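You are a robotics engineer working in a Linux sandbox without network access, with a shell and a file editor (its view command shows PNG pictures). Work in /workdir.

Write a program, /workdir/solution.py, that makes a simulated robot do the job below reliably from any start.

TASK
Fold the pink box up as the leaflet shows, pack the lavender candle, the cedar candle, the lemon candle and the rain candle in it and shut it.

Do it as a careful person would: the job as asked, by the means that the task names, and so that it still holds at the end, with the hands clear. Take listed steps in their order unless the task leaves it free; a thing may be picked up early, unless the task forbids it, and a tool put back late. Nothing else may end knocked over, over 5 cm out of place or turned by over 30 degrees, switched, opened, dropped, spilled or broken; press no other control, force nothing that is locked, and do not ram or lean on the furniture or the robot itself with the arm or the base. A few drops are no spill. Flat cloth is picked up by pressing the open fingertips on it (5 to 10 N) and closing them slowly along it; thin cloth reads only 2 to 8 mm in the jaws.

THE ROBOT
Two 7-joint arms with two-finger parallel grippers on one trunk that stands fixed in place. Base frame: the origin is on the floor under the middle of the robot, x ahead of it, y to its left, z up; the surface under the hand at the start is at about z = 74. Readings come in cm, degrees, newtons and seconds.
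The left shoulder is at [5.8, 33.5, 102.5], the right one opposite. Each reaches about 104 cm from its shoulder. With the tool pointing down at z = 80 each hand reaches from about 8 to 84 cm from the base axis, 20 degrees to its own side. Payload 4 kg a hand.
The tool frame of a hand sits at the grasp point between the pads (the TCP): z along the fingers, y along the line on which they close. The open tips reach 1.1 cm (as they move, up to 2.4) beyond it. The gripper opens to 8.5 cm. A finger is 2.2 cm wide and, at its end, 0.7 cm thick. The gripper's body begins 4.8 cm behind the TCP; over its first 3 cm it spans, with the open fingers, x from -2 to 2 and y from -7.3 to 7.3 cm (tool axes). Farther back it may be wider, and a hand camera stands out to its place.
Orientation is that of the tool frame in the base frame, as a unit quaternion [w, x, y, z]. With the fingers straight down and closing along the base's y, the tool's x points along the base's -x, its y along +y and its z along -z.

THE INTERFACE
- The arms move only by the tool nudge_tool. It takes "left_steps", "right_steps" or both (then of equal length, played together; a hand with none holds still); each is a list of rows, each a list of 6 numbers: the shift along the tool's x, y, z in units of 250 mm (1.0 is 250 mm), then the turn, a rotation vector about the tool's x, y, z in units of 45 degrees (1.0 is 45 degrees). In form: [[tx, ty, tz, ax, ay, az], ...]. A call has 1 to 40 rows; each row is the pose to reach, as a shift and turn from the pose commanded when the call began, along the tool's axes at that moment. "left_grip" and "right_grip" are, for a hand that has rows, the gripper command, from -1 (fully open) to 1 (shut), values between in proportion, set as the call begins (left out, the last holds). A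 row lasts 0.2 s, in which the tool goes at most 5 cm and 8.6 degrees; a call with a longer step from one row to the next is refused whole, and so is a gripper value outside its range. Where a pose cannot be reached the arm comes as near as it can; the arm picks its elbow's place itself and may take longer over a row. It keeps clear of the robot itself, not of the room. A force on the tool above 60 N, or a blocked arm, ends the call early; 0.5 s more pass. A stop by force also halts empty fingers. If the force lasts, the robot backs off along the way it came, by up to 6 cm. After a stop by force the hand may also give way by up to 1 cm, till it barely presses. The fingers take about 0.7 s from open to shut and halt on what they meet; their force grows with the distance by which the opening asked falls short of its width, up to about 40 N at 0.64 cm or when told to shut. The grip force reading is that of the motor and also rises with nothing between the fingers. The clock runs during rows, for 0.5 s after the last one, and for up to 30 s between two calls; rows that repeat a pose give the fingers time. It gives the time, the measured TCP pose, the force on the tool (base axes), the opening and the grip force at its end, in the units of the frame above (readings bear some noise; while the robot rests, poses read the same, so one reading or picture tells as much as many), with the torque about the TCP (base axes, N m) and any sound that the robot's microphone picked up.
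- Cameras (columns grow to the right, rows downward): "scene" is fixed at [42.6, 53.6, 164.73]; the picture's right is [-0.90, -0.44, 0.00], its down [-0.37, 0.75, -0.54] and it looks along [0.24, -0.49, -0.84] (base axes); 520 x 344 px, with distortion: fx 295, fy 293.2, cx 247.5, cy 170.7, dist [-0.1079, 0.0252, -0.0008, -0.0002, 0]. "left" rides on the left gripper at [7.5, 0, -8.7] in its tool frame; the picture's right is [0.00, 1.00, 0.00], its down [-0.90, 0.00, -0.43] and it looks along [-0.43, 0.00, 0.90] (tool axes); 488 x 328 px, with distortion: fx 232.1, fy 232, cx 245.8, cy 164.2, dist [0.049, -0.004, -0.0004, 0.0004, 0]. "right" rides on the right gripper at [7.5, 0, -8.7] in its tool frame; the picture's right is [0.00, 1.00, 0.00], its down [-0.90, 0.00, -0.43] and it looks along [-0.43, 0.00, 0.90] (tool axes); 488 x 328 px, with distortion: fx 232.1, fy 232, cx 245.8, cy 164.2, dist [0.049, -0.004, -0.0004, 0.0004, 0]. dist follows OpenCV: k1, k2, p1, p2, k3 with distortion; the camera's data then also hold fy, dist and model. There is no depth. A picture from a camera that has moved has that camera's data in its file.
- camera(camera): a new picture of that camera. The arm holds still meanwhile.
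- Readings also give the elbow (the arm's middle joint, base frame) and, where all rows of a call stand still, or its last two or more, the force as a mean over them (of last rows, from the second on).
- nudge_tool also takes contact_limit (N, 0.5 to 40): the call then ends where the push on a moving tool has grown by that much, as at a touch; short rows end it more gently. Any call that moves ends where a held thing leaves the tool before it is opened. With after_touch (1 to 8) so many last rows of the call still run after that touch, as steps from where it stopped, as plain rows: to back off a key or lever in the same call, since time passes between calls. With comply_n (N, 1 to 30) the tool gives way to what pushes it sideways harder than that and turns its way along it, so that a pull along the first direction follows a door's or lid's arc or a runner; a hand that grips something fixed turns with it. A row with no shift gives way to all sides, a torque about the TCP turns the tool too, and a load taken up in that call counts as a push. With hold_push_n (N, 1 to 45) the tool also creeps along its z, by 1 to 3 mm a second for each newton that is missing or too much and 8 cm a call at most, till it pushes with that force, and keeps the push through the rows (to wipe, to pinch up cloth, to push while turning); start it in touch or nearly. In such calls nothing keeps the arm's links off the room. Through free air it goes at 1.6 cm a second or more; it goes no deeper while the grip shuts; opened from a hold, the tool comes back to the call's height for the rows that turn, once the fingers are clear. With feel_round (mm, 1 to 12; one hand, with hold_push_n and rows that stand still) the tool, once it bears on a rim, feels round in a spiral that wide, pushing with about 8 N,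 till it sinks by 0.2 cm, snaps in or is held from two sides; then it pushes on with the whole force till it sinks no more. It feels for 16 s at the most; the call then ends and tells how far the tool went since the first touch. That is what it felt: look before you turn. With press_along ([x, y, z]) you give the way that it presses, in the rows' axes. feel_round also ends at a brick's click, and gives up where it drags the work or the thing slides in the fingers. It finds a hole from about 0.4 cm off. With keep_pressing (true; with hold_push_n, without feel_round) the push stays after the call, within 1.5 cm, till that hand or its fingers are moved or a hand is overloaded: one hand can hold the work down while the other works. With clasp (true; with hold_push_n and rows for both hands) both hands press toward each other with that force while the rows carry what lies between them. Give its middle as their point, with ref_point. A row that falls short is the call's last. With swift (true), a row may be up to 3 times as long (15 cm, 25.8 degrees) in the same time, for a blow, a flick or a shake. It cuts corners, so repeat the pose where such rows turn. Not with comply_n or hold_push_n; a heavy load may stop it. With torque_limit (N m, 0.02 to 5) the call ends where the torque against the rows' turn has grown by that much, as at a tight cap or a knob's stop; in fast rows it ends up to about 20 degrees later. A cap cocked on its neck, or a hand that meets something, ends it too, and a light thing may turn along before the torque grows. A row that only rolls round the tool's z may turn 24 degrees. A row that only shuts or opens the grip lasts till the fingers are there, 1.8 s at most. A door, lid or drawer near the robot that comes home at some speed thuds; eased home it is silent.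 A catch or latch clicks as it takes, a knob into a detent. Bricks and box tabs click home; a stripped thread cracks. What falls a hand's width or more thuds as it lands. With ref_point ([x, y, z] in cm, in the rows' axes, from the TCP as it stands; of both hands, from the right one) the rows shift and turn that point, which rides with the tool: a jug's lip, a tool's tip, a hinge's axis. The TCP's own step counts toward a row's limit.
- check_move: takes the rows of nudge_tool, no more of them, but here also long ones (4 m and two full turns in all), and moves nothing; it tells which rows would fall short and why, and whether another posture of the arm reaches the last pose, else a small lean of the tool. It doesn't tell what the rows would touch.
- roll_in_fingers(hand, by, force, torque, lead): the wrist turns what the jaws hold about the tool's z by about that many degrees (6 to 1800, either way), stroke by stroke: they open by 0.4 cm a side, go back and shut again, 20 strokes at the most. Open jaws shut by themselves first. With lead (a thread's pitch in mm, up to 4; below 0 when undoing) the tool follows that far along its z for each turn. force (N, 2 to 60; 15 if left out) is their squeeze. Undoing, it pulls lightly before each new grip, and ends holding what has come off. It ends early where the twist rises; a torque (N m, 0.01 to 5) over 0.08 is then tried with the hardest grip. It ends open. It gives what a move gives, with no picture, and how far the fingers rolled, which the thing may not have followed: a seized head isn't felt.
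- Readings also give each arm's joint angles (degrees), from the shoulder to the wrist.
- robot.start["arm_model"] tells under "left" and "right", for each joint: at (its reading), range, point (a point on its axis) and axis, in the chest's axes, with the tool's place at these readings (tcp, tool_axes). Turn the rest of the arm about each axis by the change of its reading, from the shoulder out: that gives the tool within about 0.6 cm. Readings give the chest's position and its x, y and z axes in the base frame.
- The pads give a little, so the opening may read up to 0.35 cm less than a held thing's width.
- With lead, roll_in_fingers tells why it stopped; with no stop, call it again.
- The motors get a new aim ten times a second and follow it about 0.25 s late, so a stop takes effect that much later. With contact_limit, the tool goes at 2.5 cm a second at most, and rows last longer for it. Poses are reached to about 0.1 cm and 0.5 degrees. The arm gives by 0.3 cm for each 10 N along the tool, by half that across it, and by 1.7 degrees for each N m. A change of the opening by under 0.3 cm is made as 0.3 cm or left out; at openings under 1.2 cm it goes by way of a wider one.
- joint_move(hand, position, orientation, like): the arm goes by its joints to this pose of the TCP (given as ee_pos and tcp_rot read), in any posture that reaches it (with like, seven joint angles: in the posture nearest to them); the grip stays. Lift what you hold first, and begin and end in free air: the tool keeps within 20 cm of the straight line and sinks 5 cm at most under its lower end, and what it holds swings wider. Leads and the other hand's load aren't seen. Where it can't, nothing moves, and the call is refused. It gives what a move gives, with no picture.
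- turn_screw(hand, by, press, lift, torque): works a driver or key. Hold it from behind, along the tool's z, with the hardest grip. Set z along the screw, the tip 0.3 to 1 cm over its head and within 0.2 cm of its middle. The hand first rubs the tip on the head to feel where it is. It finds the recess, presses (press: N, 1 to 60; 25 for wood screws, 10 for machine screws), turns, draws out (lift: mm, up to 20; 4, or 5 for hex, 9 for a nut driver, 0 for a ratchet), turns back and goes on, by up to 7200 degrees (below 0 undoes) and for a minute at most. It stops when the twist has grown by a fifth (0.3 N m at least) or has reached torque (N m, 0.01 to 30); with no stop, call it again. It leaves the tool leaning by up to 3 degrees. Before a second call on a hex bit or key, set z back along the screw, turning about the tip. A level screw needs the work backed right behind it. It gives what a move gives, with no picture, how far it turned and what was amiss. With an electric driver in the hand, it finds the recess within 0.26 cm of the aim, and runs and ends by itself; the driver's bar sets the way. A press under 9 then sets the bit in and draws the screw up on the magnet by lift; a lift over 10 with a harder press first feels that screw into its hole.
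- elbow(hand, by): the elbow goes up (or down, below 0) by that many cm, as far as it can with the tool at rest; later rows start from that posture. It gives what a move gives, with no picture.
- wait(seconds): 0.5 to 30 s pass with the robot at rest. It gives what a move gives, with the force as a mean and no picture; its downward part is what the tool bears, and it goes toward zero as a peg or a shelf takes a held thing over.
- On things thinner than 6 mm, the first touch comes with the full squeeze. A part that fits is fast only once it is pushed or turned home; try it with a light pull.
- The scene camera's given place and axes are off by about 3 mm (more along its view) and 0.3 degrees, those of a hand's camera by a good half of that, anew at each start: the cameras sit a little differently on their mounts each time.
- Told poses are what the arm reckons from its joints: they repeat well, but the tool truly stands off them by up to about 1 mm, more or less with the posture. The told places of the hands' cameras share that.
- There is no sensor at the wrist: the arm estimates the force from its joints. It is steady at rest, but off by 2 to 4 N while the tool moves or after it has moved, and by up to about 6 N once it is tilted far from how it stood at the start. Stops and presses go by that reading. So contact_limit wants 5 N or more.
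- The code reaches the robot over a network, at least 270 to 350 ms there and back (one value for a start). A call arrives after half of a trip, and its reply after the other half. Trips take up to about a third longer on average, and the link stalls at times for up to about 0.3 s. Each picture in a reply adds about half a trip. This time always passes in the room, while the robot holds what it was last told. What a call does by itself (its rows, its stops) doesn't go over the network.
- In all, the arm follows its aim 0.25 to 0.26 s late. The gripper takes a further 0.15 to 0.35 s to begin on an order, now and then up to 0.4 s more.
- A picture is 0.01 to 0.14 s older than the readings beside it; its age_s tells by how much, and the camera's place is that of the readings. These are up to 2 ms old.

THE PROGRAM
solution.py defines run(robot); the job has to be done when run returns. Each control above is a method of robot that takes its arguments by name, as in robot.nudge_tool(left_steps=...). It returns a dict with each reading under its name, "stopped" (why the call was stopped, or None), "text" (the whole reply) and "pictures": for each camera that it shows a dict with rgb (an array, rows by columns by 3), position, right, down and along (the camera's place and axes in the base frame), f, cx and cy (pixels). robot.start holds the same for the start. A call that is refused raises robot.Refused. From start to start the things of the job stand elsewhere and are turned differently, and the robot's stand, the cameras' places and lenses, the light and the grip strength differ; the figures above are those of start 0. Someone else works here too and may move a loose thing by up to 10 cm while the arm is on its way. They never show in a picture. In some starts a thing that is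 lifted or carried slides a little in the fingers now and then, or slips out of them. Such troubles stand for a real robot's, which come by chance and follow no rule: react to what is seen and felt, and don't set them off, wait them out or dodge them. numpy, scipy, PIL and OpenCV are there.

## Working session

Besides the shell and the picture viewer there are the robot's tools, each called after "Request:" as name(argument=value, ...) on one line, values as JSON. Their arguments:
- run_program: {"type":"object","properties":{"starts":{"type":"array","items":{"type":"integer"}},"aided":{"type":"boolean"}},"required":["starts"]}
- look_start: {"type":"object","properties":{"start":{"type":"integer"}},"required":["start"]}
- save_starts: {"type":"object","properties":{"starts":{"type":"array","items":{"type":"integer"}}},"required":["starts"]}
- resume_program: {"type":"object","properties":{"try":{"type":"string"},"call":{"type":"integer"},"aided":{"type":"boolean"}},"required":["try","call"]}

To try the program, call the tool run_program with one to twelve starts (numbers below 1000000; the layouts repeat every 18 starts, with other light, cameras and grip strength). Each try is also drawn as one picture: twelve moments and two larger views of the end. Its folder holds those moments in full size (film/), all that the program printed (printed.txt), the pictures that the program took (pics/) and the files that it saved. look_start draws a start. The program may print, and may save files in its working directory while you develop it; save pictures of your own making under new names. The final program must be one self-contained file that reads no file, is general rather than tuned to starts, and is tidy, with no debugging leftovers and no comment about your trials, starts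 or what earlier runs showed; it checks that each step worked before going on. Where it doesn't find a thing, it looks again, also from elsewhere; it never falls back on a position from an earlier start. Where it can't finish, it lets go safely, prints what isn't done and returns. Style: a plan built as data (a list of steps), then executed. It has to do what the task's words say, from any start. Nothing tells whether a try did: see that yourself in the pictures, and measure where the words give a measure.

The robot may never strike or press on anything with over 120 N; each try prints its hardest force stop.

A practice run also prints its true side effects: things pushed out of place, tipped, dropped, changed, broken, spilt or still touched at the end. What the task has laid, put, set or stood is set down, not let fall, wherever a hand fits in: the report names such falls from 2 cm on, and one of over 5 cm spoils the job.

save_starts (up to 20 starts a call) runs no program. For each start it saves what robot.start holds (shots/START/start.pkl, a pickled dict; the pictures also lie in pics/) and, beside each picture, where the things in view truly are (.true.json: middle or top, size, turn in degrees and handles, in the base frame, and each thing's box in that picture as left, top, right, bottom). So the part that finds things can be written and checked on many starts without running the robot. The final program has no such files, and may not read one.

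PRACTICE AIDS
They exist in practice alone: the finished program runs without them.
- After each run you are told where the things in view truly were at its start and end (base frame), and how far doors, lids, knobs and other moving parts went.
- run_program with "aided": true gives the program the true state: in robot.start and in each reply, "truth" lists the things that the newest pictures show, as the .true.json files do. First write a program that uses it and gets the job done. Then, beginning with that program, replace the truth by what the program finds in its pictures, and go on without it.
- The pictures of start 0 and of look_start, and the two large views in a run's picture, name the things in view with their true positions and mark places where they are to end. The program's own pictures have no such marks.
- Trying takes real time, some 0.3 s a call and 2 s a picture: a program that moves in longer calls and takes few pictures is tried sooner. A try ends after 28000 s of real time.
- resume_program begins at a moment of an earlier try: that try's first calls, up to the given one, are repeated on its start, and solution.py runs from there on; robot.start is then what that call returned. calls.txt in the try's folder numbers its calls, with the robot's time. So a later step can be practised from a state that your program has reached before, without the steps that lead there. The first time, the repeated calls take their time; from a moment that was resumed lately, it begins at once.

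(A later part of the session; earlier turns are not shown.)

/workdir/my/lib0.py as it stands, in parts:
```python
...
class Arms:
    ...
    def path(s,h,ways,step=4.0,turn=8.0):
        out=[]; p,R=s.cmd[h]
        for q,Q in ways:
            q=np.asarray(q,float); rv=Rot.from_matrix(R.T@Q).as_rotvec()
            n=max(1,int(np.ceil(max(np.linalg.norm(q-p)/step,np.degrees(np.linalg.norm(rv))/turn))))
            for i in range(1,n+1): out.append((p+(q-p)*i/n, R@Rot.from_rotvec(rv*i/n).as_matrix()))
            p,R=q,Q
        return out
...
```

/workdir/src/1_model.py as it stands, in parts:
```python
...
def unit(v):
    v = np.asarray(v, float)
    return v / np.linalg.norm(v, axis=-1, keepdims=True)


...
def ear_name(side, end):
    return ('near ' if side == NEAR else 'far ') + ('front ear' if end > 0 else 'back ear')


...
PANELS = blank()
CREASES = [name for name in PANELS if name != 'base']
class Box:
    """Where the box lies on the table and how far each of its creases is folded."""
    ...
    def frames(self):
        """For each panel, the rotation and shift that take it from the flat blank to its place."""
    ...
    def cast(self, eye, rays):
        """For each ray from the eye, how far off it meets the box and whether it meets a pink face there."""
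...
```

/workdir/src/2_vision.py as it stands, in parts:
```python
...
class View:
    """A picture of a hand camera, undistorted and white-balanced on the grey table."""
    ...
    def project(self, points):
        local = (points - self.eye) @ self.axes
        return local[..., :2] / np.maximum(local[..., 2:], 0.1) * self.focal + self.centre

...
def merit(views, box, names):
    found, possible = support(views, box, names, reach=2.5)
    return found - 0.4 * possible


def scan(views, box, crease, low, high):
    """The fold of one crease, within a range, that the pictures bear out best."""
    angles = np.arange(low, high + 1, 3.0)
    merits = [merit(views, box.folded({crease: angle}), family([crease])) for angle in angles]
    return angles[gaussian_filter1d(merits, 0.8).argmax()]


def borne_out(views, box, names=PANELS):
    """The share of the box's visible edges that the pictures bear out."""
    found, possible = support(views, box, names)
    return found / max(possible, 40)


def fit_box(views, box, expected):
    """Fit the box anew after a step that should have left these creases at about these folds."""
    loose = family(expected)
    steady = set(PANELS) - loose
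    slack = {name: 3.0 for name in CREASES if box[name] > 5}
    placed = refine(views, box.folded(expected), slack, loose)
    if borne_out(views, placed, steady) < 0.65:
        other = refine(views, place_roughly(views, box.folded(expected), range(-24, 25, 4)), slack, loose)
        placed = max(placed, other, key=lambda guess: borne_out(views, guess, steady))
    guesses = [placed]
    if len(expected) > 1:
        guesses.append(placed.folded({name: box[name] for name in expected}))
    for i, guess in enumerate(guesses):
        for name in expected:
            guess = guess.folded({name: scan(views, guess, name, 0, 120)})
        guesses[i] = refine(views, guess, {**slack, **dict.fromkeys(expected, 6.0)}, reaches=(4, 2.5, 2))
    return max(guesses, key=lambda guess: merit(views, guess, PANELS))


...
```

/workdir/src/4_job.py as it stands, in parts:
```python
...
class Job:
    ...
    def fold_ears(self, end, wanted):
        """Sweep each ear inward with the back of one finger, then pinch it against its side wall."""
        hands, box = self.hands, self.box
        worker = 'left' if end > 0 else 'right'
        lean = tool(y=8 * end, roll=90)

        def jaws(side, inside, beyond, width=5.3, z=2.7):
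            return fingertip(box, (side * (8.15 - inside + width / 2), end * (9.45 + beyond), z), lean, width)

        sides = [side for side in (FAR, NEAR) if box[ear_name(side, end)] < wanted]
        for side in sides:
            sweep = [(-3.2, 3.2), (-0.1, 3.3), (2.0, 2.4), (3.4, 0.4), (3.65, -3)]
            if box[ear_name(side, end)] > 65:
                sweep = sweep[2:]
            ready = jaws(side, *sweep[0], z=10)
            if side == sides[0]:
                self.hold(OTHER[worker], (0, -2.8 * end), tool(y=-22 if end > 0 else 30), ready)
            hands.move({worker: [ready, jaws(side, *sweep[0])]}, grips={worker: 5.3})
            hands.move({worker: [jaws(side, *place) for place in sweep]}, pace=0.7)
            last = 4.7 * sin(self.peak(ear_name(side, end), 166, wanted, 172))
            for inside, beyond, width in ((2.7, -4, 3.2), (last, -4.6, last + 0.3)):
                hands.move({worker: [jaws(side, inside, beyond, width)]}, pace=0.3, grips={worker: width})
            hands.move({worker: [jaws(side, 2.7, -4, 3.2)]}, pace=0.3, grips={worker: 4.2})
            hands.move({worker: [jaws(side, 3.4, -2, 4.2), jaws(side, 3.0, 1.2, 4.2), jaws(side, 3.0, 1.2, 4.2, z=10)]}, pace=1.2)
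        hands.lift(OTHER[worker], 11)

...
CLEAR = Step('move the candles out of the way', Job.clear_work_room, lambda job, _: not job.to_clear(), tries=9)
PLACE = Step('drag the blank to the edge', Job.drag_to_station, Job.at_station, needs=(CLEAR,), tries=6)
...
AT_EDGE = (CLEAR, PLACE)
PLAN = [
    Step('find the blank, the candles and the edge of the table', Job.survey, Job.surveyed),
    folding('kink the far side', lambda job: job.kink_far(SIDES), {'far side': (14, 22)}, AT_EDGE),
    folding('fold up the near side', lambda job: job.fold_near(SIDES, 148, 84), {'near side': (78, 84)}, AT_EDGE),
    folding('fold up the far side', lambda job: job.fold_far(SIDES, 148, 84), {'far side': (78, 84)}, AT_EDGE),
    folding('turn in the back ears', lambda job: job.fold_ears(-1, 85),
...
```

```bash
cd /workdir; grep -n "ears" -A45 runs/033_start14/printed.txt | cut -c1-220 | head -120
```

```text
28:== 124 turn in the back ears
29-    125 nudge L[0.1 4.1 13.1]F[-2.0 0.4 0.8]w0.0 R[14.0 -12.9 12.1]F[-0.9 0.3 -1.9]w0.0 E52 (52.1 5.1 1.9) FBE=-33 FFE=-33 FS=85 NFE=-35 NS=85
30-    126 nudge L[0.0 4.0 3.4]F[-1.2 -1.1 1.0]w0.0 R[14.0 -12.9 12.0]F[-1.2 0.8 -1.8]w0.0 E51 (52.1 5.1 1.9) FBE=-33 FFE=-33 FS=85 NFE=-35 NS=85
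31-    127 nudge L[0.0 4.0 2.4]F[-4.3 2.0 17.9]w0.0 R[13.9 -12.9 12.1]F[-1.2 0.8 -1.8]w0.0 E51 (52.1 5.1 1.9) FBE=-33 FFE=-33 FS=85 NFE=-35 NS=85
32-    128 nudge L[-0.0 4.0 2.4]F[-4.0 3.1 17.8]w0.0 R[14.1 -13.0 5.5]F[-0.8 -1.7 10.8]w5.4 E51 (52.1 5.1 1.7) FBE=-34 FFE=-33 FS=81 NFE=-35 NS=85
33-    129 nudge L[0.0 4.0 2.4]F[-3.2 2.3 16.7]w0.0 R[7.0 -6.7 4.9]F[0.1 -1.2 2.5]w5.5 E51 (52.2 5.1 1.9) FBE=-8 FFE=-33 FS=121 NFE=-35 NS=85
34-    130 nudge L[0.0 4.0 2.4]F[-3.3 2.2 16.7]w0.0 R[6.9 -5.9 5.3]F[-0.2 -2.2 2.6]w3.5 E51 (52.2 5.1 2.4) FBE=-8 FFE=-33 FS=104 NFE=-35 NS=85
35-    131 nudge L[0.0 4.0 2.4]F[-3.3 2.3 16.7]w0.0 R[7.7 -5.6 5.3]F[-0.3 -5.7 3.2]w3.1 E51 (52.2 5.1 2.4) FBE=-8 FFE=-33 FS=91 NFE=-35 NS=85
36-    132 nudge L[0.0 4.0 2.4]F[-3.0 2.2 16.4]w0.0 R[6.7 -5.6 5.3]F[-0.7 2.6 3.3]w4.5 E51 (52.2 5.1 2.4) FBE=-8 FFE=-33 FS=118 NBE=-35 NFE=-35 NS=85
37-    133 nudge L[0.0 4.0 2.4]F[-2.6 1.4 16.3]w0.0 R[7.0 -11.0 12.2]F[0.1 0.8 -1.5]w4.2 E51 (52.3 5.1 2.4) FBE=-8 FFE=-33 FS=85 NFE=-35 NS=85
38-    134 nudge L[0.0 4.0 2.4]F[-2.6 1.3 16.3]w0.0 R[-14.4 -12.8 4.8]F[-3.4 -1.6 2.3]w5.4 E51 (52.3 5.1 2.4) FFE=-33 FS=85 NBE=-28 NFE=-35 NS=63
39-    135 nudge L[-0.0 4.0 2.4]F[-2.5 1.9 16.6]w0.0 R[-7.3 -6.7 4.8]F[-0.3 -2.5 1.3]w5.6 E51 (52.3 5.1 2.0) FFE=-33 FS=85 NBE=-9 NFE=-35 NS=113
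40-    136 nudge L[-0.0 4.0 2.4]F[-2.5 2.0 16.5]w0.0 R[-7.2 -5.8 5.2]F[-0.5 -3.3 3.5]w3.6 E51 (52.3 5.1 2.0) FBE=-8 FFE=-33 FS=85 NBE=-9 NFE=-35 NS=99
41-    137 nudge L[-0.0 4.0 2.4]F[-2.4 2.0 16.5]w0.0 R[-7.9 -5.5 5.1]F[0.3 -6.2 1.9]w3.2 E51 (52.3 5.1 2.0) FBE=-8 FFE=-33 FS=85 NBE=-9 NFE=-35 NS=88
42-    138 nudge L[-0.0 4.0 2.4]F[-2.4 1.8 16.5]w0.0 R[-7.3 -5.4 5.2]F[-1.4 3.3 5.0]w4.6 E51 (52.3 5.1 2.0) FBE=-8 FFE=-33 FS=85 NBE=-9 NFE=-35 NS=107
43-    139 nudge L[-0.0 4.0 2.4]F[-2.4 1.4 16.2]w0.0 R[-7.4 -10.9 12.2]F[-0.9 0.4 -2.2]w4.2 E51 (52.3 5.1 2.0) FFE=-33 FS=85 NBE=-9 NFE=-35 NS=85
44-    140 nudge L[-0.1 4.0 12.5]F[0.2 -2.0 -0.8]w0.0 R[-7.3 -10.9 12.2]F[-1.0 0.2 -2.2]w4.2 E52 (52.2 5.1 2.0) FFE=-33 FS=85 NBE=-9 NFE=-35 NS=85
45-    141 nudge L[4.2 7.9 23.0]F[-1.2 -0.8 -0.6]w0.0 R[3.1 -20.1 23.0]F[-0.6 0.5 -1.7]w0.0 E43 (52.2 5.1 2.0) FBE=-8 FFE=-33 FS=85 NFE=-35
46-  #143 t318 look x1 r0.92 cpu1.7 E52 F19/11 (52.1 5.2 2.2) in 3.3/4.9 err(-0.07 0.03 0.1) NBE=-9/-9 FBE=0/-8 
47:== 143 turn in the back ears
48-    144 nudge L[0.1 4.0 13.1]F[-0.8 -0.1 1.6]w0.0 R[14.0 -12.9 12.1]F[-0.2 0.4 -0.3]w0.0 E51 (52.2 5.1 2.0) FBE=-8 FFE=-33 FS=85 NFE=-35 NS=85
49-    145 nudge L[0.1 4.0 3.4]F[-0.3 -0.9 1.2]w0.0 R[14.0 -12.9 12.1]F[-0.1 0.3 -0.5]w0.0 E51 (52.2 5.1 2.0) FBE=-8 FFE=-33 FS=85 NFE=-35 NS=85
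50-    146 nudge L[0.1 4.1 2.4]F[-5.6 3.6 19.1]w0.0 R[13.9 -12.9 12.1]F[-0.4 0.4 -0.5]w0.0 E51 (52.2 5.1 2.2) FBE=-8 FFE=-33 FS=85 NFE=-35 NS=85
51-    147 nudge L[0.1 4.1 2.4]F[-5.3 3.5 19.1]w0.0 R[13.9 -12.9 4.8]F[-0.9 0.3 -1.2]w5.4 E51 (52.2 5.1 2.2) FBE=-8 FFE=-33 FS=85 NFE=-35 NS=85
52-    148 nudge L[0.1 4.1 2.4]F[-4.9 3.3 19.0]w0.0 R[7.1 -6.6 4.8]F[-1.0 -0.6 -1.6]w5.4 E51 (52.2 5.1 2.4) FBE=129 FFE=-33 FS=85 NFE=-35 NS=85
53-    149 nudge L[0.1 4.1 2.4]F[-5.0 3.5 19.0]w0.0 R[7.0 -5.7 5.1]F[-0.1 -0.1 -1.9]w3.3 E51 (52.2 5.1 2.4) FBE=145 FFE=-33 FS=86 NBE=-9 NFE=-35 NS=85
54-    150 nudge L[0.1 4.1 2.4]F[-4.8 3.3 18.9]w0.0 R[7.9 -5.1 5.2]F[-1.1 -0.6 -1.6]w1.0 E51 (52.2 5.1 2.4) FBE=172 FFE=-33 FS=89 NBE=-9 NFE=-35 NS=85
55-    151 nudge L[0.1 4.1 2.4]F[-4.0 3.5 19.2]w0.0 R[7.0 -5.7 5.1]F[0.7 0.5 -0.9]w4.3 E51 (52.2 5.1 2.4) FBE=139 FFE=-33 FS=83 NBE=-9 NFE=-35 NS=85
56-    152 nudge L[0.1 4.0 2.4]F[-4.0 3.3 19.0]w0.0 R[7.1 -10.9 12.3]F[-0.3 1.2 -1.8]w4.3 E51 (52.3 5.1 2.4) FBE=91 FFE=-33 FS=83 NFE=-35 NS=85
57-    153 nudge L[0.1 4.0 2.4]F[-4.0 3.0 18.9]w0.0 R[-14.2 -12.8 4.7]F[-0.1 0.5 -0.4]w5.4 E51 (52.3 5.1 2.4) FBE=91 FFE=-33 FS=83 NBE=-9 NFE=-35 NS=85
58-    154 nudge L[0.1 4.1 2.4]F[-3.9 3.0 18.8]w0.0 R[-7.2 -6.6 4.8]F[0.1 -1.2 -0.5]w5.4 E51 (52.3 5.0 2.4) FBE=91 FFE=-33 FS=83 NBE=131 NFE=-35 NS=86
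59-    155 nudge L[0.1 4.1 2.4]F[-3.8 3.0 18.9]w0.0 R[-7.2 -5.6 5.1]F[-0.9 -1.5 -2.2]w3.2 E51 (52.3 5.0 2.4) FBE=91 FFE=-33 FS=83 NBE=147 NFE=-35 NS=84
60-    156 nudge L[0.1 4.1 2.4]F[-3.9 2.9 19.0]w0.0 R[-7.9 -5.1 5.2]F[2.4 1.4 -1.0]w1.0 E51 (52.3 5.0 2.4) FBE=91 FFE=-33 FS=83 NBE=172 NFE=-35 NS=89
61-    157 nudge L[0.1 4.1 2.4]F[-3.8 3.0 19.0]w0.0 R[-7.1 -5.6 5.0]F[-0.8 1.0 -0.4]w4.2 E51 (52.3 5.0 2.4) FBE=91 FFE=-33 FS=83 NBE=141 NFE=-35 NS=82
62-    158 nudge L[0.1 4.1 2.4]F[-3.7 2.8 18.8]w0.0 R[-7.4 -10.8 12.3]F[-1.6 1.1 -1.7]w4.2 E51 (52.3 5.0 2.4) FBE=91 FFE=-33 FS=83 NBE=92 NFE=-35 NS=82
63-    159 nudge L[-0.0 4.1 12.5]F[-1.0 -0.4 1.0]w0.0 R[-7.4 -10.8 12.2]F[-0.6 1.7 -1.3]w4.2 E52 (52.2 5.1 2.4) FBE=91 FFE=-33 FS=83 NBE=92 NFE=-35 NS=82
64-    160 nudge L[4.3 7.9 23.0]F[-1.7 -0.6 0.0]w0.0 R[3.2 -20.1 23.0]F[-0.6 1.9 -1.3]w0.0 E43 (52.2 5.1 2.4) FBE=91 FFE=-33 FS=83 NBE=92
65-  #162 t365 look x1 r0.93 cpu1.6 E52 F20/3 (52.2 5.1 2.4) in 3.3/5.0 err(-0.07 0.04 -0.0) NBE=92/92 FBE=91/91 
66:== 162 turn in the front ears
67-    163 nudge L[14.1 12.9 12.0]F[-1.9 -1.2 0.9]w0.0 R[-0.0 -3.6 13.2]F[-0.6 0.6 -0.2]w0.0 E40 (52.2 5.1 2.4) FBE=91 FFE=-33 FS=83 NBE=92 NFE=-35 NS=82
68-    164 nudge L[14.1 13.0 12.1]F[-1.5 -1.4 0.6]w0.0 R[-0.0 -3.7 3.4]F[-1.3 0.8 -1.1]w0.0 E40 (52.2 5.1 2.4) FBE=91 FFE=-33 FS=83 NBE=92 NFE=-35 NS=82
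69-    165 nudge L[14.0 12.9 12.1]F[-1.5 -1.4 0.6]w0.0 R[0.0 -3.7 2.6]F[-4.4 -4.4 17.7]w0.0 E40 (52.3 5.1 2.4) FBE=91 FFE=-33 FS=83 NBE=92 NFE=-35 NS=82
70-    166 nudge L[13.4 13.1 5.7]F[-1.3 -1.5 15.6]w5.5 R[0.0 -3.7 2.7]F[-0.4 -1.7 15.4]w0.0 E40 (52.6 5.1 0.7) FBE=91 FFE=-25 FS=71 NBE=92 NFE=-35 NS=82
71-    167 nudge L[6.6 6.9 4.8]F[-2.1 1.2 0.3]w5.3 R[-0.0 -3.7 2.5]F[-0.7 -2.4 15.2]w0.0 E36 (52.6 5.1 0.7) FBE=91 FFE=-4 FS=85 NBE=92 NFE=-35 NS=82
72-    168 nudge L[6.6 6.0 5.1]F[0.4 0.4 -0.8]w3.2 R[-0.0 -3.7 2.5]F[-0.8 -2.5 15.2]w0.0 E36 (52.6 5.1 0.7) FBE=91 FFE=-4 FS=92 NBE=92 NFE=-35 NS=82
73-    169 nudge L[7.5 5.2 5.1]F[-0.9 0.4 0.9]w1.4 R[0.1 -3.7 2.6]F[-1.5 -2.5 15.3]w0.0 E35 (52.5 5.2 1.5) FBE=91 FFE=-4 FS=92 NBE=92 NFE=-35 NS=82
74-    170 nudge L[6.8 5.9 5.0]F[-1.9 -0.4 0.7]w4.2 R[0.1 -3.7 2.6]F[-1.5 -2.5 15.3]w0.0 E36 (52.4 5.2 1.5) FBE=91 FFE=-4 FS=85 NBE=92 NFE=-35 NS=82
75-    171 nudge L[6.8 11.0 12.2]F[-2.7 -0.4 0.0]w4.2 R[0.1 -3.7 2.6]F[-1.4 -2.2 15.0]w0.0 E40 (52.5 5.2 1.5) FBE=91 FFE=-4 FS=85 NBE=92 NFE=-35 NS=82
76-    172 nudge L[-14.6 12.8 4.8]F[-5.0 1.8 1.2]w5.4 R[0.1 -3.7 2.6]F[-1.3 -2.0 15.1]w0.0 E37 (52.5 5.2 1.5) FBE=91 FFE=-4 FS=85 NBE=92 NFE=-31 NS=59
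77-    173 nudge L[-7.4 6.5 4.7]F[-0.5 1.8 -0.2]w5.3 R[0.1 -3.7 2.6]F[-1.4 -1.8 15.1]w0.0 E35 (52.5 5.2 1.5) FBE=91 FFE=-4 FS=85 NBE=92 NFE=-26 NS=76
78-    174 nudge L[-7.4 5.6 4.9]F[-0.3 0.3 1.6]w3.2 R[0.1 -3.7 2.6]F[-1.2 -1.7 15.2]w0.0 E34 (52.5 5.2 1.5) FBE=91 FFE=-4 FS=85 NBE=92 NFE=-26 NS=82
79-    175 nudge L[-8.0 5.0 5.0]F[0.9 1.0 -0.2]w1.4 R[0.1 -3.7 2.6]F[-1.2 -1.7 14.9]w0.0 E33 (52.5 5.2 1.5) FBE=91 FFE=-4 FS=85 NBE=92 NFE=-26 NS=86
80-    176 nudge L[-7.3 5.6 5.0]F[-0.7 0.5 -1.5]w4.2 R[0.1 -3.7 2.6]F[-1.3 -1.8 15.1]w0.0 E34 (52.5 5.2 1.5) FBE=91 FFE=-4 FS=85 NBE=92 NFE=-26 NS=86
81-    177 nudge L[-7.7 10.8 12.2]F[-1.7 -0.1 -2.6]w4.2 R[0.1 -3.7 2.6]F[-0.9 -1.4 14.9]w0.0 E40 (52.5 5.2 1.5) FBE=91 FFE=-4 FS=85 NBE=92 NFE=-26 NS=86
82-    178 nudge L[-7.5 10.9 12.1]F[-1.7 -0.2 -2.0]w4.2 R[-0.0 -3.8 12.6]F[-1.2 0.4 -1.5]w0.0 E40 (52.4 5.1 1.7) FBE=91 FFE=-4 FS=85 NBE=92 NFE=-26 NS=86
83-    179 nudge L[4.1 7.8 22.9]F[-2.0 -0.1 -0.5]w0.0 R[3.4 -20.2 23.0]F[-1.3 1.2 -2.2]w0.0 E44 (52.4 5.1 1.7) FBE=91 FFE=-4 FS=85 NFE=-26
84-  #181 t413 look x1 r0.86 cpu1.7 E44 F16/19 (52.3 5.2 1.6) in 3.6/4.7 err(-0.06 0.05 -0.1) NS=87/86 NFE=93/-26 FS=86/85 FFE=3/-4 
85:== 181 turn in the front ears
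86-    182 nudge L[14.0 13.0 12.0]F[0.0 -1.1 -0.1]w0.0 R[0.0 -3.7 13.2]F[-1.0 0.1 -0.4]w0.0 E40 (52.4 5.1 1.7) FBE=91 FFE=-4 FS=85 NBE=92 NFE=-26 NS=86
87-    183 nudge L[14.0 13.0 12.0]F[-0.6 -0.8 -0.7]w0.0 R[0.0 -3.7 3.5]F[-1.6 0.3 0.2]w0.0 E40 (52.4 5.1 1.7) FBE=91 FFE=-4 FS=85 NBE=92 NFE=-26 NS=86
88-    184 nudge L[14.0 13.0 12.0]F[-0.6 -0.7 -0.5]w0.0 R[0.1 -3.6 2.5]F[-4.0 -3.4 17.0]w0.0 E40 (52.4 5.2 1.7) FBE=91 FFE=-4 FS=85 NBE=92 NFE=-26 NS=86
89-    185 nudge L[14.0 13.0 4.7]F[-0.8 -1.1 0.5]w5.3 R[0.1 -3.6 2.5]F[-3.9 -3.4 17.3]w0.0 E41 (52.4 5.2 1.7) FBE=91 FFE=-4 FS=85 NBE=92 NFE=-26 NS=86
90-    186 nudge L[7.1 6.8 4.7]F[-3.1 -0.6 0.4]w5.3 R[0.0 -3.6 2.5]F[-3.4 -2.7 16.8]w0.0 E38 (52.4 5.2 1.7) FBE=91 FFE=128 FS=86 NBE=92 NFE=-26 NS=86
91-    187 nudge L[6.9 5.8 5.0]F[-1.0 -0.4 0.8]w3.2 R[0.0 -3.6 2.5]F[-3.3 -2.5 16.5]w0.0 E37 (52.4 5.2 1.5) FBE=91 FFE=145 FS=87 NBE=92 NFE=-26 NS=86
92-    188 nudge L[7.9 5.5 5.1]F[-2.9 3.5 2.7]w0.9 R[-0.0 -3.7 2.5]F[-3.5 -2.4 16.3]w0.0 E36 (52.4 5.2 1.9) FBE=91 FFE=172 FS=89 NBE=92 NFE=-26 NS=86
93-    189 nudge L[7.0 5.7 5.0]F[-2.8 -1.7 -0.2]w4.2 R[0.0 -3.7 2.5]F[-3.2 -2.3 16.1]w0.0 E37 (52.4 5.2 1.9) FBE=91 FFE=139 FS=82 NBE=92 NFE=-26 NS=86
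94-    190 nudge L[7.2 10.9 12.2]F[-0.5 0.3 0.0]w4.2 R[0.0 -3.7 2.5]F[-3.1 -2.0 16.2]w0.0 E41 (52.4 5.2 1.7) FBE=91 FFE=91 FS=83 NBE=92 NFE=-26 NS=86
95-    191 nudge L[-14.3 12.9 4.8]F[-2.1 -0.8 3.7]w5.4 R[0.0 -3.6 2.5]F[-3.7 -2.2 15.8]w0.0 E38 (52.4 5.2 1.7) FBE=91 FFE=91 FS=83 NBE=92 NFE=-22 NS=64
96-    192 nudge L[-7.2 6.7 4.7]F[-2.9 0.0 -0.9]w5.3 R[0.1 -3.6 2.6]F[-3.3 -2.1 15.8]w0.0 E36 (52.5 5.2 1.7) FBE=91 FFE=91 FS=83 NBE=92 NFE=-26 NS=86
97-    193 nudge L[-7.2 5.7 5.0]F[-2.9 0.7 -0.3]w3.2 R[0.1 -3.6 2.6]F[-3.1 -2.1 15.9]w0.0 E35 (52.5 5.2 1.7) FBE=91 FFE=91 FS=83 NBE=92 NFE=-26 NS=86
98-    194 nudge L[-8.1 5.1 5.1]F[-1.1 -0.8 -1.4]w0.9 R[0.1 -3.6 2.6]F[-3.0 -2.1 15.8]w0.0 E35 (52.5 5.2 1.7) FBE=91 FFE=91 FS=83 NBE=92 NFE=-26 NS=88
99-    195 nudge L[-7.2 5.7 5.0]F[-1.6 -1.1 -0.2]w4.2 R[0.0 -3.6 2.6]F[-2.9 -2.1 15.8]w0.0 E35 (52.5 5.3 1.9) FBE=91 FFE=91 FS=83 NBE=92 NFE=-26 NS=86
100-    196 nudge L[-7.3 10.9 12.2]F[0.3 -0.6 0.7]w4.2 R[0.0 -3.6 2.6]F[-2.4 -0.9 15.5]w0.0 E41 (52.5 5.3 1.9) FBE=91 FFE=91 FS=83 NBE=92 NFE=-26 NS=86
101-    197 nudge L[-7.1 11.0 12.2]F[0.4 -0.4 1.4]w4.2 R[-0.0 -3.7 12.7]F[-0.8 0.3 -0.5]w0.0 E41 (52.4 5.2 1.9) FBE=91 FFE=91 FS=83 NBE=92 NFE=-26 NS=86
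102-    198 nudge L[4.3 7.8 23.0]F[-3.3 -0.4 0.5]w0.0 R[3.4 -20.2 23.0]F[-1.3 2.0 -1.9]w0.0 E44 (52.4 5.2 1.9) FBE=91 FFE=91 FS=83 NFE=-26
103-  #200 t459 look x1 r0.87 cpu1.5 E44 F5/18 (52.3 5.2 1.8) in 3.5/4.9 err(-0.07 0.04 -0.0) NFE=93/-26 FFE=92/91 
104:== 200 turn in the front ears
105-    201 nudge L[-13.9 13.0 12.0]F[-1.1 0.3 -1.3]w0.0 R[0.0 -3.7 13.3]F[-1.7 0.2 0.2]w0.0 E41 (52.4 5.2 1.9) FBE=91 FFE=91 FS=83 NBE=92 NFE=-26 NS=86
106-    202 nudge L[-13.9 13.0 12.0]F[-1.9 0.8 -0.9]w0.0 R[0.0 -3.7 3.4]F[-1.1 -0.1 0.4]w0.0 E41 (52.4 5.2 1.9) FBE=91 FFE=91 FS=83 NBE=92 NFE=-26 NS=86
107-    203 nudge L[-13.9 13.0 12.0]F[-2.0 0.9 -0.9]w0.0 R[0.1 -3.6 2.6]F[-4.8 -4.5 17.1]w0.0 E41 (52.4 5.2 1.9) FBE=91 FFE=91 FS=83 NBE=92 NFE=-26 NS=86
108-    204 nudge L[-14.0 13.0 4.9]F[-1.9 0.6 4.2]w5.5 R[0.0 -3.6 2.6]F[-3.3 -2.9 16.6]w0.0 E38 (52.4 5.2 2.2) FBE=91 FFE=91 FS=83 NBE=92 NFE=-21 NS=63
109-    205 nudge L[-7.1 6.8 4.8]F[-1.5 -0.9 0.4]w5.4 R[0.1 -3.7 2.6]F[-2.2 -2.3 16.6]w0.0 E36 (52.4 5.2 2.2) FBE=91 FFE=91 FS=83 NBE=92 NFE=-26 NS=82
110-    206 nudge L[-7.1 5.7 5.0]F[-2.7 -1.9 1.0]w3.2 R[0.0 -3.7 2.6]F[-2.2 -2.1 16.6]w0.0 E35 (52.5 5.2 2.2) FBE=91 FFE=91 FS=83 NBE=92 NFE=-26 NS=86
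111-    207 nudge L[-8.0 5.2 5.1]F[-2.6 -1.4 -1.3]w1.0 R[0.1 -3.6 2.6]F[-2.1 -1.8 16.4]w0.0 E34 (52.5 5.2 2.0) FBE=91 FFE=91 FS=83 NBE=92 NFE=-26 NS=87
112-    208 nudge L[-7.0 5.8 5.1]F[0.2 -2.0 -0.5]w4.2 R[0.1 -3.6 2.6]F[-2.3 -2.0 16.6]w0.0 E35 (52.5 5.2 2.0) FBE=91 FFE=91 FS=83 NBE=92 NFE=-26 NS=86
113-    209 nudge L[-7.3 10.9 12.3]F[-1.6 -0.9 -1.4]w4.2 R[0.1 -3.6 2.6]F[-2.0 -1.4 16.5]w0.0 E41 (52.5 5.2 1.9) FBE=91 FFE=91 FS=83 NBE=92 NFE=-26 NS=86
114-    210 nudge L[-7.2 11.0 12.2]F[-0.9 -1.6 -1.3]w4.2 R[0.0 -3.7 12.7]F[-0.5 0.7 -1.3]w0.0 E41 (52.4 5.2 1.9) FBE=91 FFE=91 FS=83 NBE=92 NFE=-26 NS=86
115-    211 nudge L[4.3 7.9 23.0]F[-1.4 -0.7 1.5]w0.0 R[3.4 -20.2 23.0]F[-0.5 0.8 -0.4]w0.0 E44 (52.4 5.2 1.9) FBE=91 FFE=91 FS=83 NFE=-26
116-  #213 t490 look x1 r0.88 cpu1.5 E44 F5/18 (52.4 5.2 1.9) in 3.6/5.0 err(-0.06 0.02 0.0) NFE=93/-26 FFE=92/91 
117-    214 nudge L[4.3 7.9 23.0]F[-2.9 -1.4 1.5]w0.0 R[3.3 -20.8 27.0]F[-0.7 0.5 -1.8]w0.0 E44 (52.4 5.2 1.9) FBE=91 FFE=91 FS=83 NFE=-26 NS=86
118-    215 nudge L[4.3 8.6 27.0]F[-2.3 -1.6 -0.2]w0.0 R[3.3 -20.8 26.9]F[-0.7 0.8 -2.0]w0.0 E44 (52.4 5.2 1.9) FBE=91 FFE=91 FS=83 NBE=92 NFE=-26
119:Stopped at: turn in the front ears. Not done: turn in the front ears
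```

```bash
cd /workdir; cat > my/refit.py <<'EOF'
"""refit saved looks: python3 my/refit.py glob... [bad] [draw]"""
import sys,glob,pickle,time
sys.path.insert(0,'/workdir')
src=''.join(open(f).read() for f in sorted(glob.glob('/workdir/src/*.py')))
exec(src)
from multiprocessing import Pool
AB=lambda n:''.join(w[0] for w in n.split()).upper() if ' ' in n else n.upper()
def load(f):
    d=pickle.load(open(f,'rb')); views=[View(p,d['mounts'][h]) for h,p in d['pics'][:2]]
    return d,views
def draw(views,box,name,true=None):
    ims=[]
    for v in views:
        im=cv2.resize(np.uint8(np.clip(v.rgb,0,255)),None,fx=2,fy=2,interpolation=cv2.INTER_CUBIC)
        for b,col in ((true,(0,255,0)),(box,(0,0,255))):
            if b is None: continue
            for n,(a,o) in b.frames().items():
                P=PANELS[n].points@a.T+o
                vis=b.cast(v.eye,unit(P-v.eye))[0]>np.linalg.norm(P-v.eye,axis=1)-0.8
                for p in v.project(P[vis]): cv2.circle(im,tuple(int(round(c*2+0.5)) for c in p),1,col,-1)
        ims.append(im)
    cv2.imwrite(name,np.vstack(ims)[...,::-1])
def one(f):
    d,views=load(f)
    if not d['true']: return None
    step=[s for s in PLAN+[CLEAR,PLACE] if s.goal==d['goal']]
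    exp=step[0].folds if step and d['expected'] else d['expected']
    t=Box(*d['true']); prior=Box(*d['prior']); t0=time.time()
    b=fit_box(views,prior,exp)
    bad=max(abs(b[n]-t[n]) for n in CREASES)>5 or np.hypot(b.x-t.x,b.y-t.y)>0.25
    if 'draw' in sys.argv: draw(views,b,'my/z.png',t)
    if 'bad' in sys.argv and not bad: return None
    return f"{f[5:-4]} {d['goal'][:24]:24} r{borne_out(views,b):.2f}/{borne_out(views,t):.2f} m{merit(views,b,PANELS):.0f}/{merit(views,t,PANELS):.0f} {time.time()-t0:.1f}s err({b.x-t.x:.2f} {b.y-t.y:.2f} {b.yaw-t.yaw:.1f}) "+' '.join(f'{AB(n)}={b[n]:.0f}/{t[n]:.0f}' for n in CREASES if n in exp or abs(b[n]-t[n])>3.5)
if __name__=='__main__':
    fs=sorted(sum([glob.glob(a) for a in sys.argv[1:]],[]))
    with Pool(4) as p:
        for r in p.imap(one,fs):
            if r: print(r)
    print(len(fs),'looks')
EOF
python3 - <<'EOF'
import re
p='/workdir/src/2_vision.py'; s=open(p).read()
s=s.replace("scan(views, guess, name, 0, 120)","scan(views, guess, name, -45 if 'ear' in name.split() else -6, 120)")
open(p,'w').write(s)
p='/workdir/src/4_job.py'; s=open(p).read()
s=s.replace("""            sweep = [(-3.2, 3.2), (-0.1, 3.3), (2.0, 2.4), (3.4, 0.4), (3.65, -3)]
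            if box[ear_name(side, end)] > 65:
                sweep = sweep[2:]
""","""            sweep = [(-5.8, 2.0), (-3.2, 3.2), (-0.1, 3.3), (2.0, 2.4), (3.4, 0.4), (3.65, -3)]
            if box[ear_name(side, end)] > 65:
                sweep = sweep[3:]
""")
s=s.replace("""{'near side': (78, 84)}, AT_EDGE),""","""
            {'near side': (78, 84), 'near front ear': (-90, 0), 'near back ear': (-90, 0)}, AT_EDGE),""").replace("84), \n","84),\n")
s=s.replace("""{'far side': (78, 84)}, AT_EDGE),""","""
            {'far side': (78, 84), 'far front ear': (-90, 0), 'far back ear': (-90, 0)}, AT_EDGE),""").replace("84), \n","84),\n")
open(p,'w').write(s)
EOF
nproc; python3 my/refit.py 'runs/033*/look_0[0-9][5-9]*.pkl' 'runs/033*/look_0[12]*.pkl' | sort -u | grep -v drag
```

```text
2
033_start12/look_0055 fold up the near side    r0.92/0.91 m317/315 6.0s err(0.04 0.02 0.0) NS=75/74 NFE=-6/-6 NBE=-6/-6
033_start12/look_0073 fold up the near side    r0.84/0.92 m289/322 4.2s err(0.02 0.03 0.0) NS=-14/84 NFE=34/-35 NBE=44/-35
033_start12/look_0083 fold up the far side     r0.95/0.95 m253/252 5.2s err(0.06 0.01 -0.1) FS=74/74 FFE=-4/-4 FBE=-4/-4
033_start12/look_0100 fold up the far side     r0.96/0.96 m287/288 5.1s err(0.05 -0.03 -0.0) FS=83/84 FFE=-32/-32 FBE=-31/-32
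033_start12/look_0119 turn in the back ears    r0.95/0.95 m264/263 4.5s err(0.04 0.00 0.0) NBE=-9/-9 FBE=-7/-8
033_start12/look_0138 turn in the back ears    r0.94/0.93 m283/280 2.7s err(0.07 0.01 -0.0) NBE=92/92 FBE=92/92
033_start12/look_0157 turn in the front ears   r0.94/0.94 m265/266 2.9s err(0.04 -0.02 0.0) NFE=-26/-26 FFE=4/4
033_start12/look_0157 turn in the front ears   r0.94/0.94 m265/266 4.6s err(0.04 -0.02 0.0) NFE=-26/-26 FFE=4/4
033_start12/look_0176 turn in the front ears   r0.94/0.93 m292/290 4.7s err(0.05 -0.07 0.1) NFE=-25/-26 FFE=92/92
033_start12/look_0189 turn in the front ears   r0.94/0.94 m279/278 2.5s err(0.06 -0.00 -0.2) NFE=5/4 FFE=92/92
033_start12/look_0189 turn in the front ears   r0.94/0.94 m279/278 2.7s err(0.06 -0.00 -0.2) NFE=5/4 FFE=92/92
033_start14/look_0068 kink the far side        r0.83/0.84 m273/275 1.4s err(-0.08 -0.02 -0.0) FS=21/21
033_start14/look_0079 fold up the near side    r0.90/0.90 m311/311 5.7s err(-0.06 0.05 -0.0) NS=77/76 NFE=-8/-8 NBE=-9/-8
033_start14/look_0097 fold up the near side    r0.85/0.91 m282/317 5.5s err(-0.06 0.03 -0.0) NS=-15/85 NFE=34/-35 NBE=6/-35
033_start14/look_0107 fold up the far side     r0.93/0.92 m241/239 5.6s err(-0.07 0.03 -0.1) FS=74/74 FFE=-3/-5 FBE=-4/-4
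033_start14/look_0124 fold up the far side     r0.95/0.94 m278/278 3.8s err(-0.06 0.01 -0.1) FS=83/85 FFE=-34/-33 FBE=-33/-33
033_start14/look_0143 turn in the back ears    r0.94/0.94 m258/255 4.0s err(-0.07 0.03 0.1) NBE=-9/-9 FBE=-8/-8
033_start14/look_0162 turn in the back ears    r0.93/0.93 m273/271 3.0s err(-0.07 0.04 -0.0) NBE=92/92 FBE=91/91
033_start14/look_0162 turn in the back ears    r0.93/0.93 m273/271 3.8s err(-0.07 0.04 -0.0) NBE=92/92 FBE=91/91
033_start14/look_0181 turn in the front ears   r0.90/0.92 m248/250 3.9s err(-0.07 0.04 -0.1) NFE=-26/-26 FFE=3/-4
033_start14/look_0181 turn in the front ears   r0.90/0.92 m248/250 4.1s err(-0.07 0.04 -0.1) NFE=-26/-26 FFE=3/-4
033_start14/look_0200 turn in the front ears   r0.91/0.92 m278/281 4.2s err(-0.07 0.04 -0.0) NFE=-25/-26 FFE=92/91
033_start14/look_0213 turn in the front ears   r0.91/0.92 m278/279 3.4s err(-0.06 0.01 0.0) NFE=-25/-26 FFE=92/91
033_start3/look_0050 kink the far side        r0.72/0.73 m204/206 1.5s err(0.00 -0.09 0.1) FS=20/20
033_start3/look_0067 fold up the near side    r0.84/0.84 m275/273 5.7s err(-0.01 -0.11 -0.0) NS=76/75 NFE=-6/-6 NBE=-8/-6
033_start3/look_0084 fold up the near side    r0.77/0.86 m237/280 4.9s err(0.02 -0.12 0.1) NS=-15/85 NFE=3/-35 NBE=45/-35
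033_start3/look_0094 fold up the far side     r0.93/0.92 m234/233 6.0s err(0.01 -0.06 0.1) FS=74/74 FFE=-2/-3 FBE=-2/-3
033_start3/look_0111 fold up the far side     r0.94/0.93 m268/268 5.9s err(0.00 -0.06 -0.0) FS=83/84 FFE=-30/-29 FBE=-29/-29
033_start3/look_0130 turn in the back ears    r0.93/0.93 m245/243 4.2s err(-0.02 -0.08 0.1) NBE=-27/-26 FBE=-6/-7
033_start3/look_0149 turn in the back ears    r0.88/0.88 m247/246 3.6s err(-0.00 -0.12 0.0) NBE=-11/-9 FBE=93/92
033_start3/look_0162 turn in the back ears    r0.90/0.90 m250/249 4.2s err(-0.00 -0.09 0.1) NBE=93/92 FBE=93/92
033_start3/look_0162 turn in the back ears    r0.90/0.90 m250/249 4.4s err(-0.00 -0.09 0.1) NBE=93/92 FBE=93/92
033_start3/look_0181 turn in the front ears   r0.89/0.88 m231/233 4.5s err(-0.00 -0.10 0.3) NFE=-25/-26 FFE=4/4
033_start3/look_0181 turn in the front ears   r0.89/0.88 m231/233 4.8s err(-0.00 -0.10 0.3) NFE=-25/-26 FFE=4/4
033_start3/look_0201 turn in the front ears   r0.90/0.90 m257/270 2.6s err(-0.02 -0.10 0.2) NFE=-25/-26 FFE=3/98
033_start3/look_0214 turn in the front ears   r0.89/0.90 m265/266 3.3s err(0.01 -0.10 0.1) NFE=-25/-25 FFE=98/98
46 looks
```

```bash
cd /workdir; python3 my/refit.py runs/033_start3/look_0084.pkl draw; cp my/z.png my/z1.png; python3 my/refit.py runs/033_start3/look_0201.pkl draw; cp my/z.png my/z2.png; python3 -c "
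import cv2,numpy as np
cv2.imwrite('my/z.png',np.hstack([cv2.imread('my/z1.png'),cv2.imread('my/z2.png')]))"
```

```text
033_start3/look_0084 fold up the near side    r0.77/0.86 m237/280 2.7s err(0.02 -0.12 0.1) NS=-15/85 NFE=3/-35 NBE=45/-35
1 looks
033_start3/look_0201 turn in the front ears   r0.90/0.90 m257/270 2.0s err(-0.02 -0.10 0.2) NFE=-25/-26 FFE=3/98
1 looks
```

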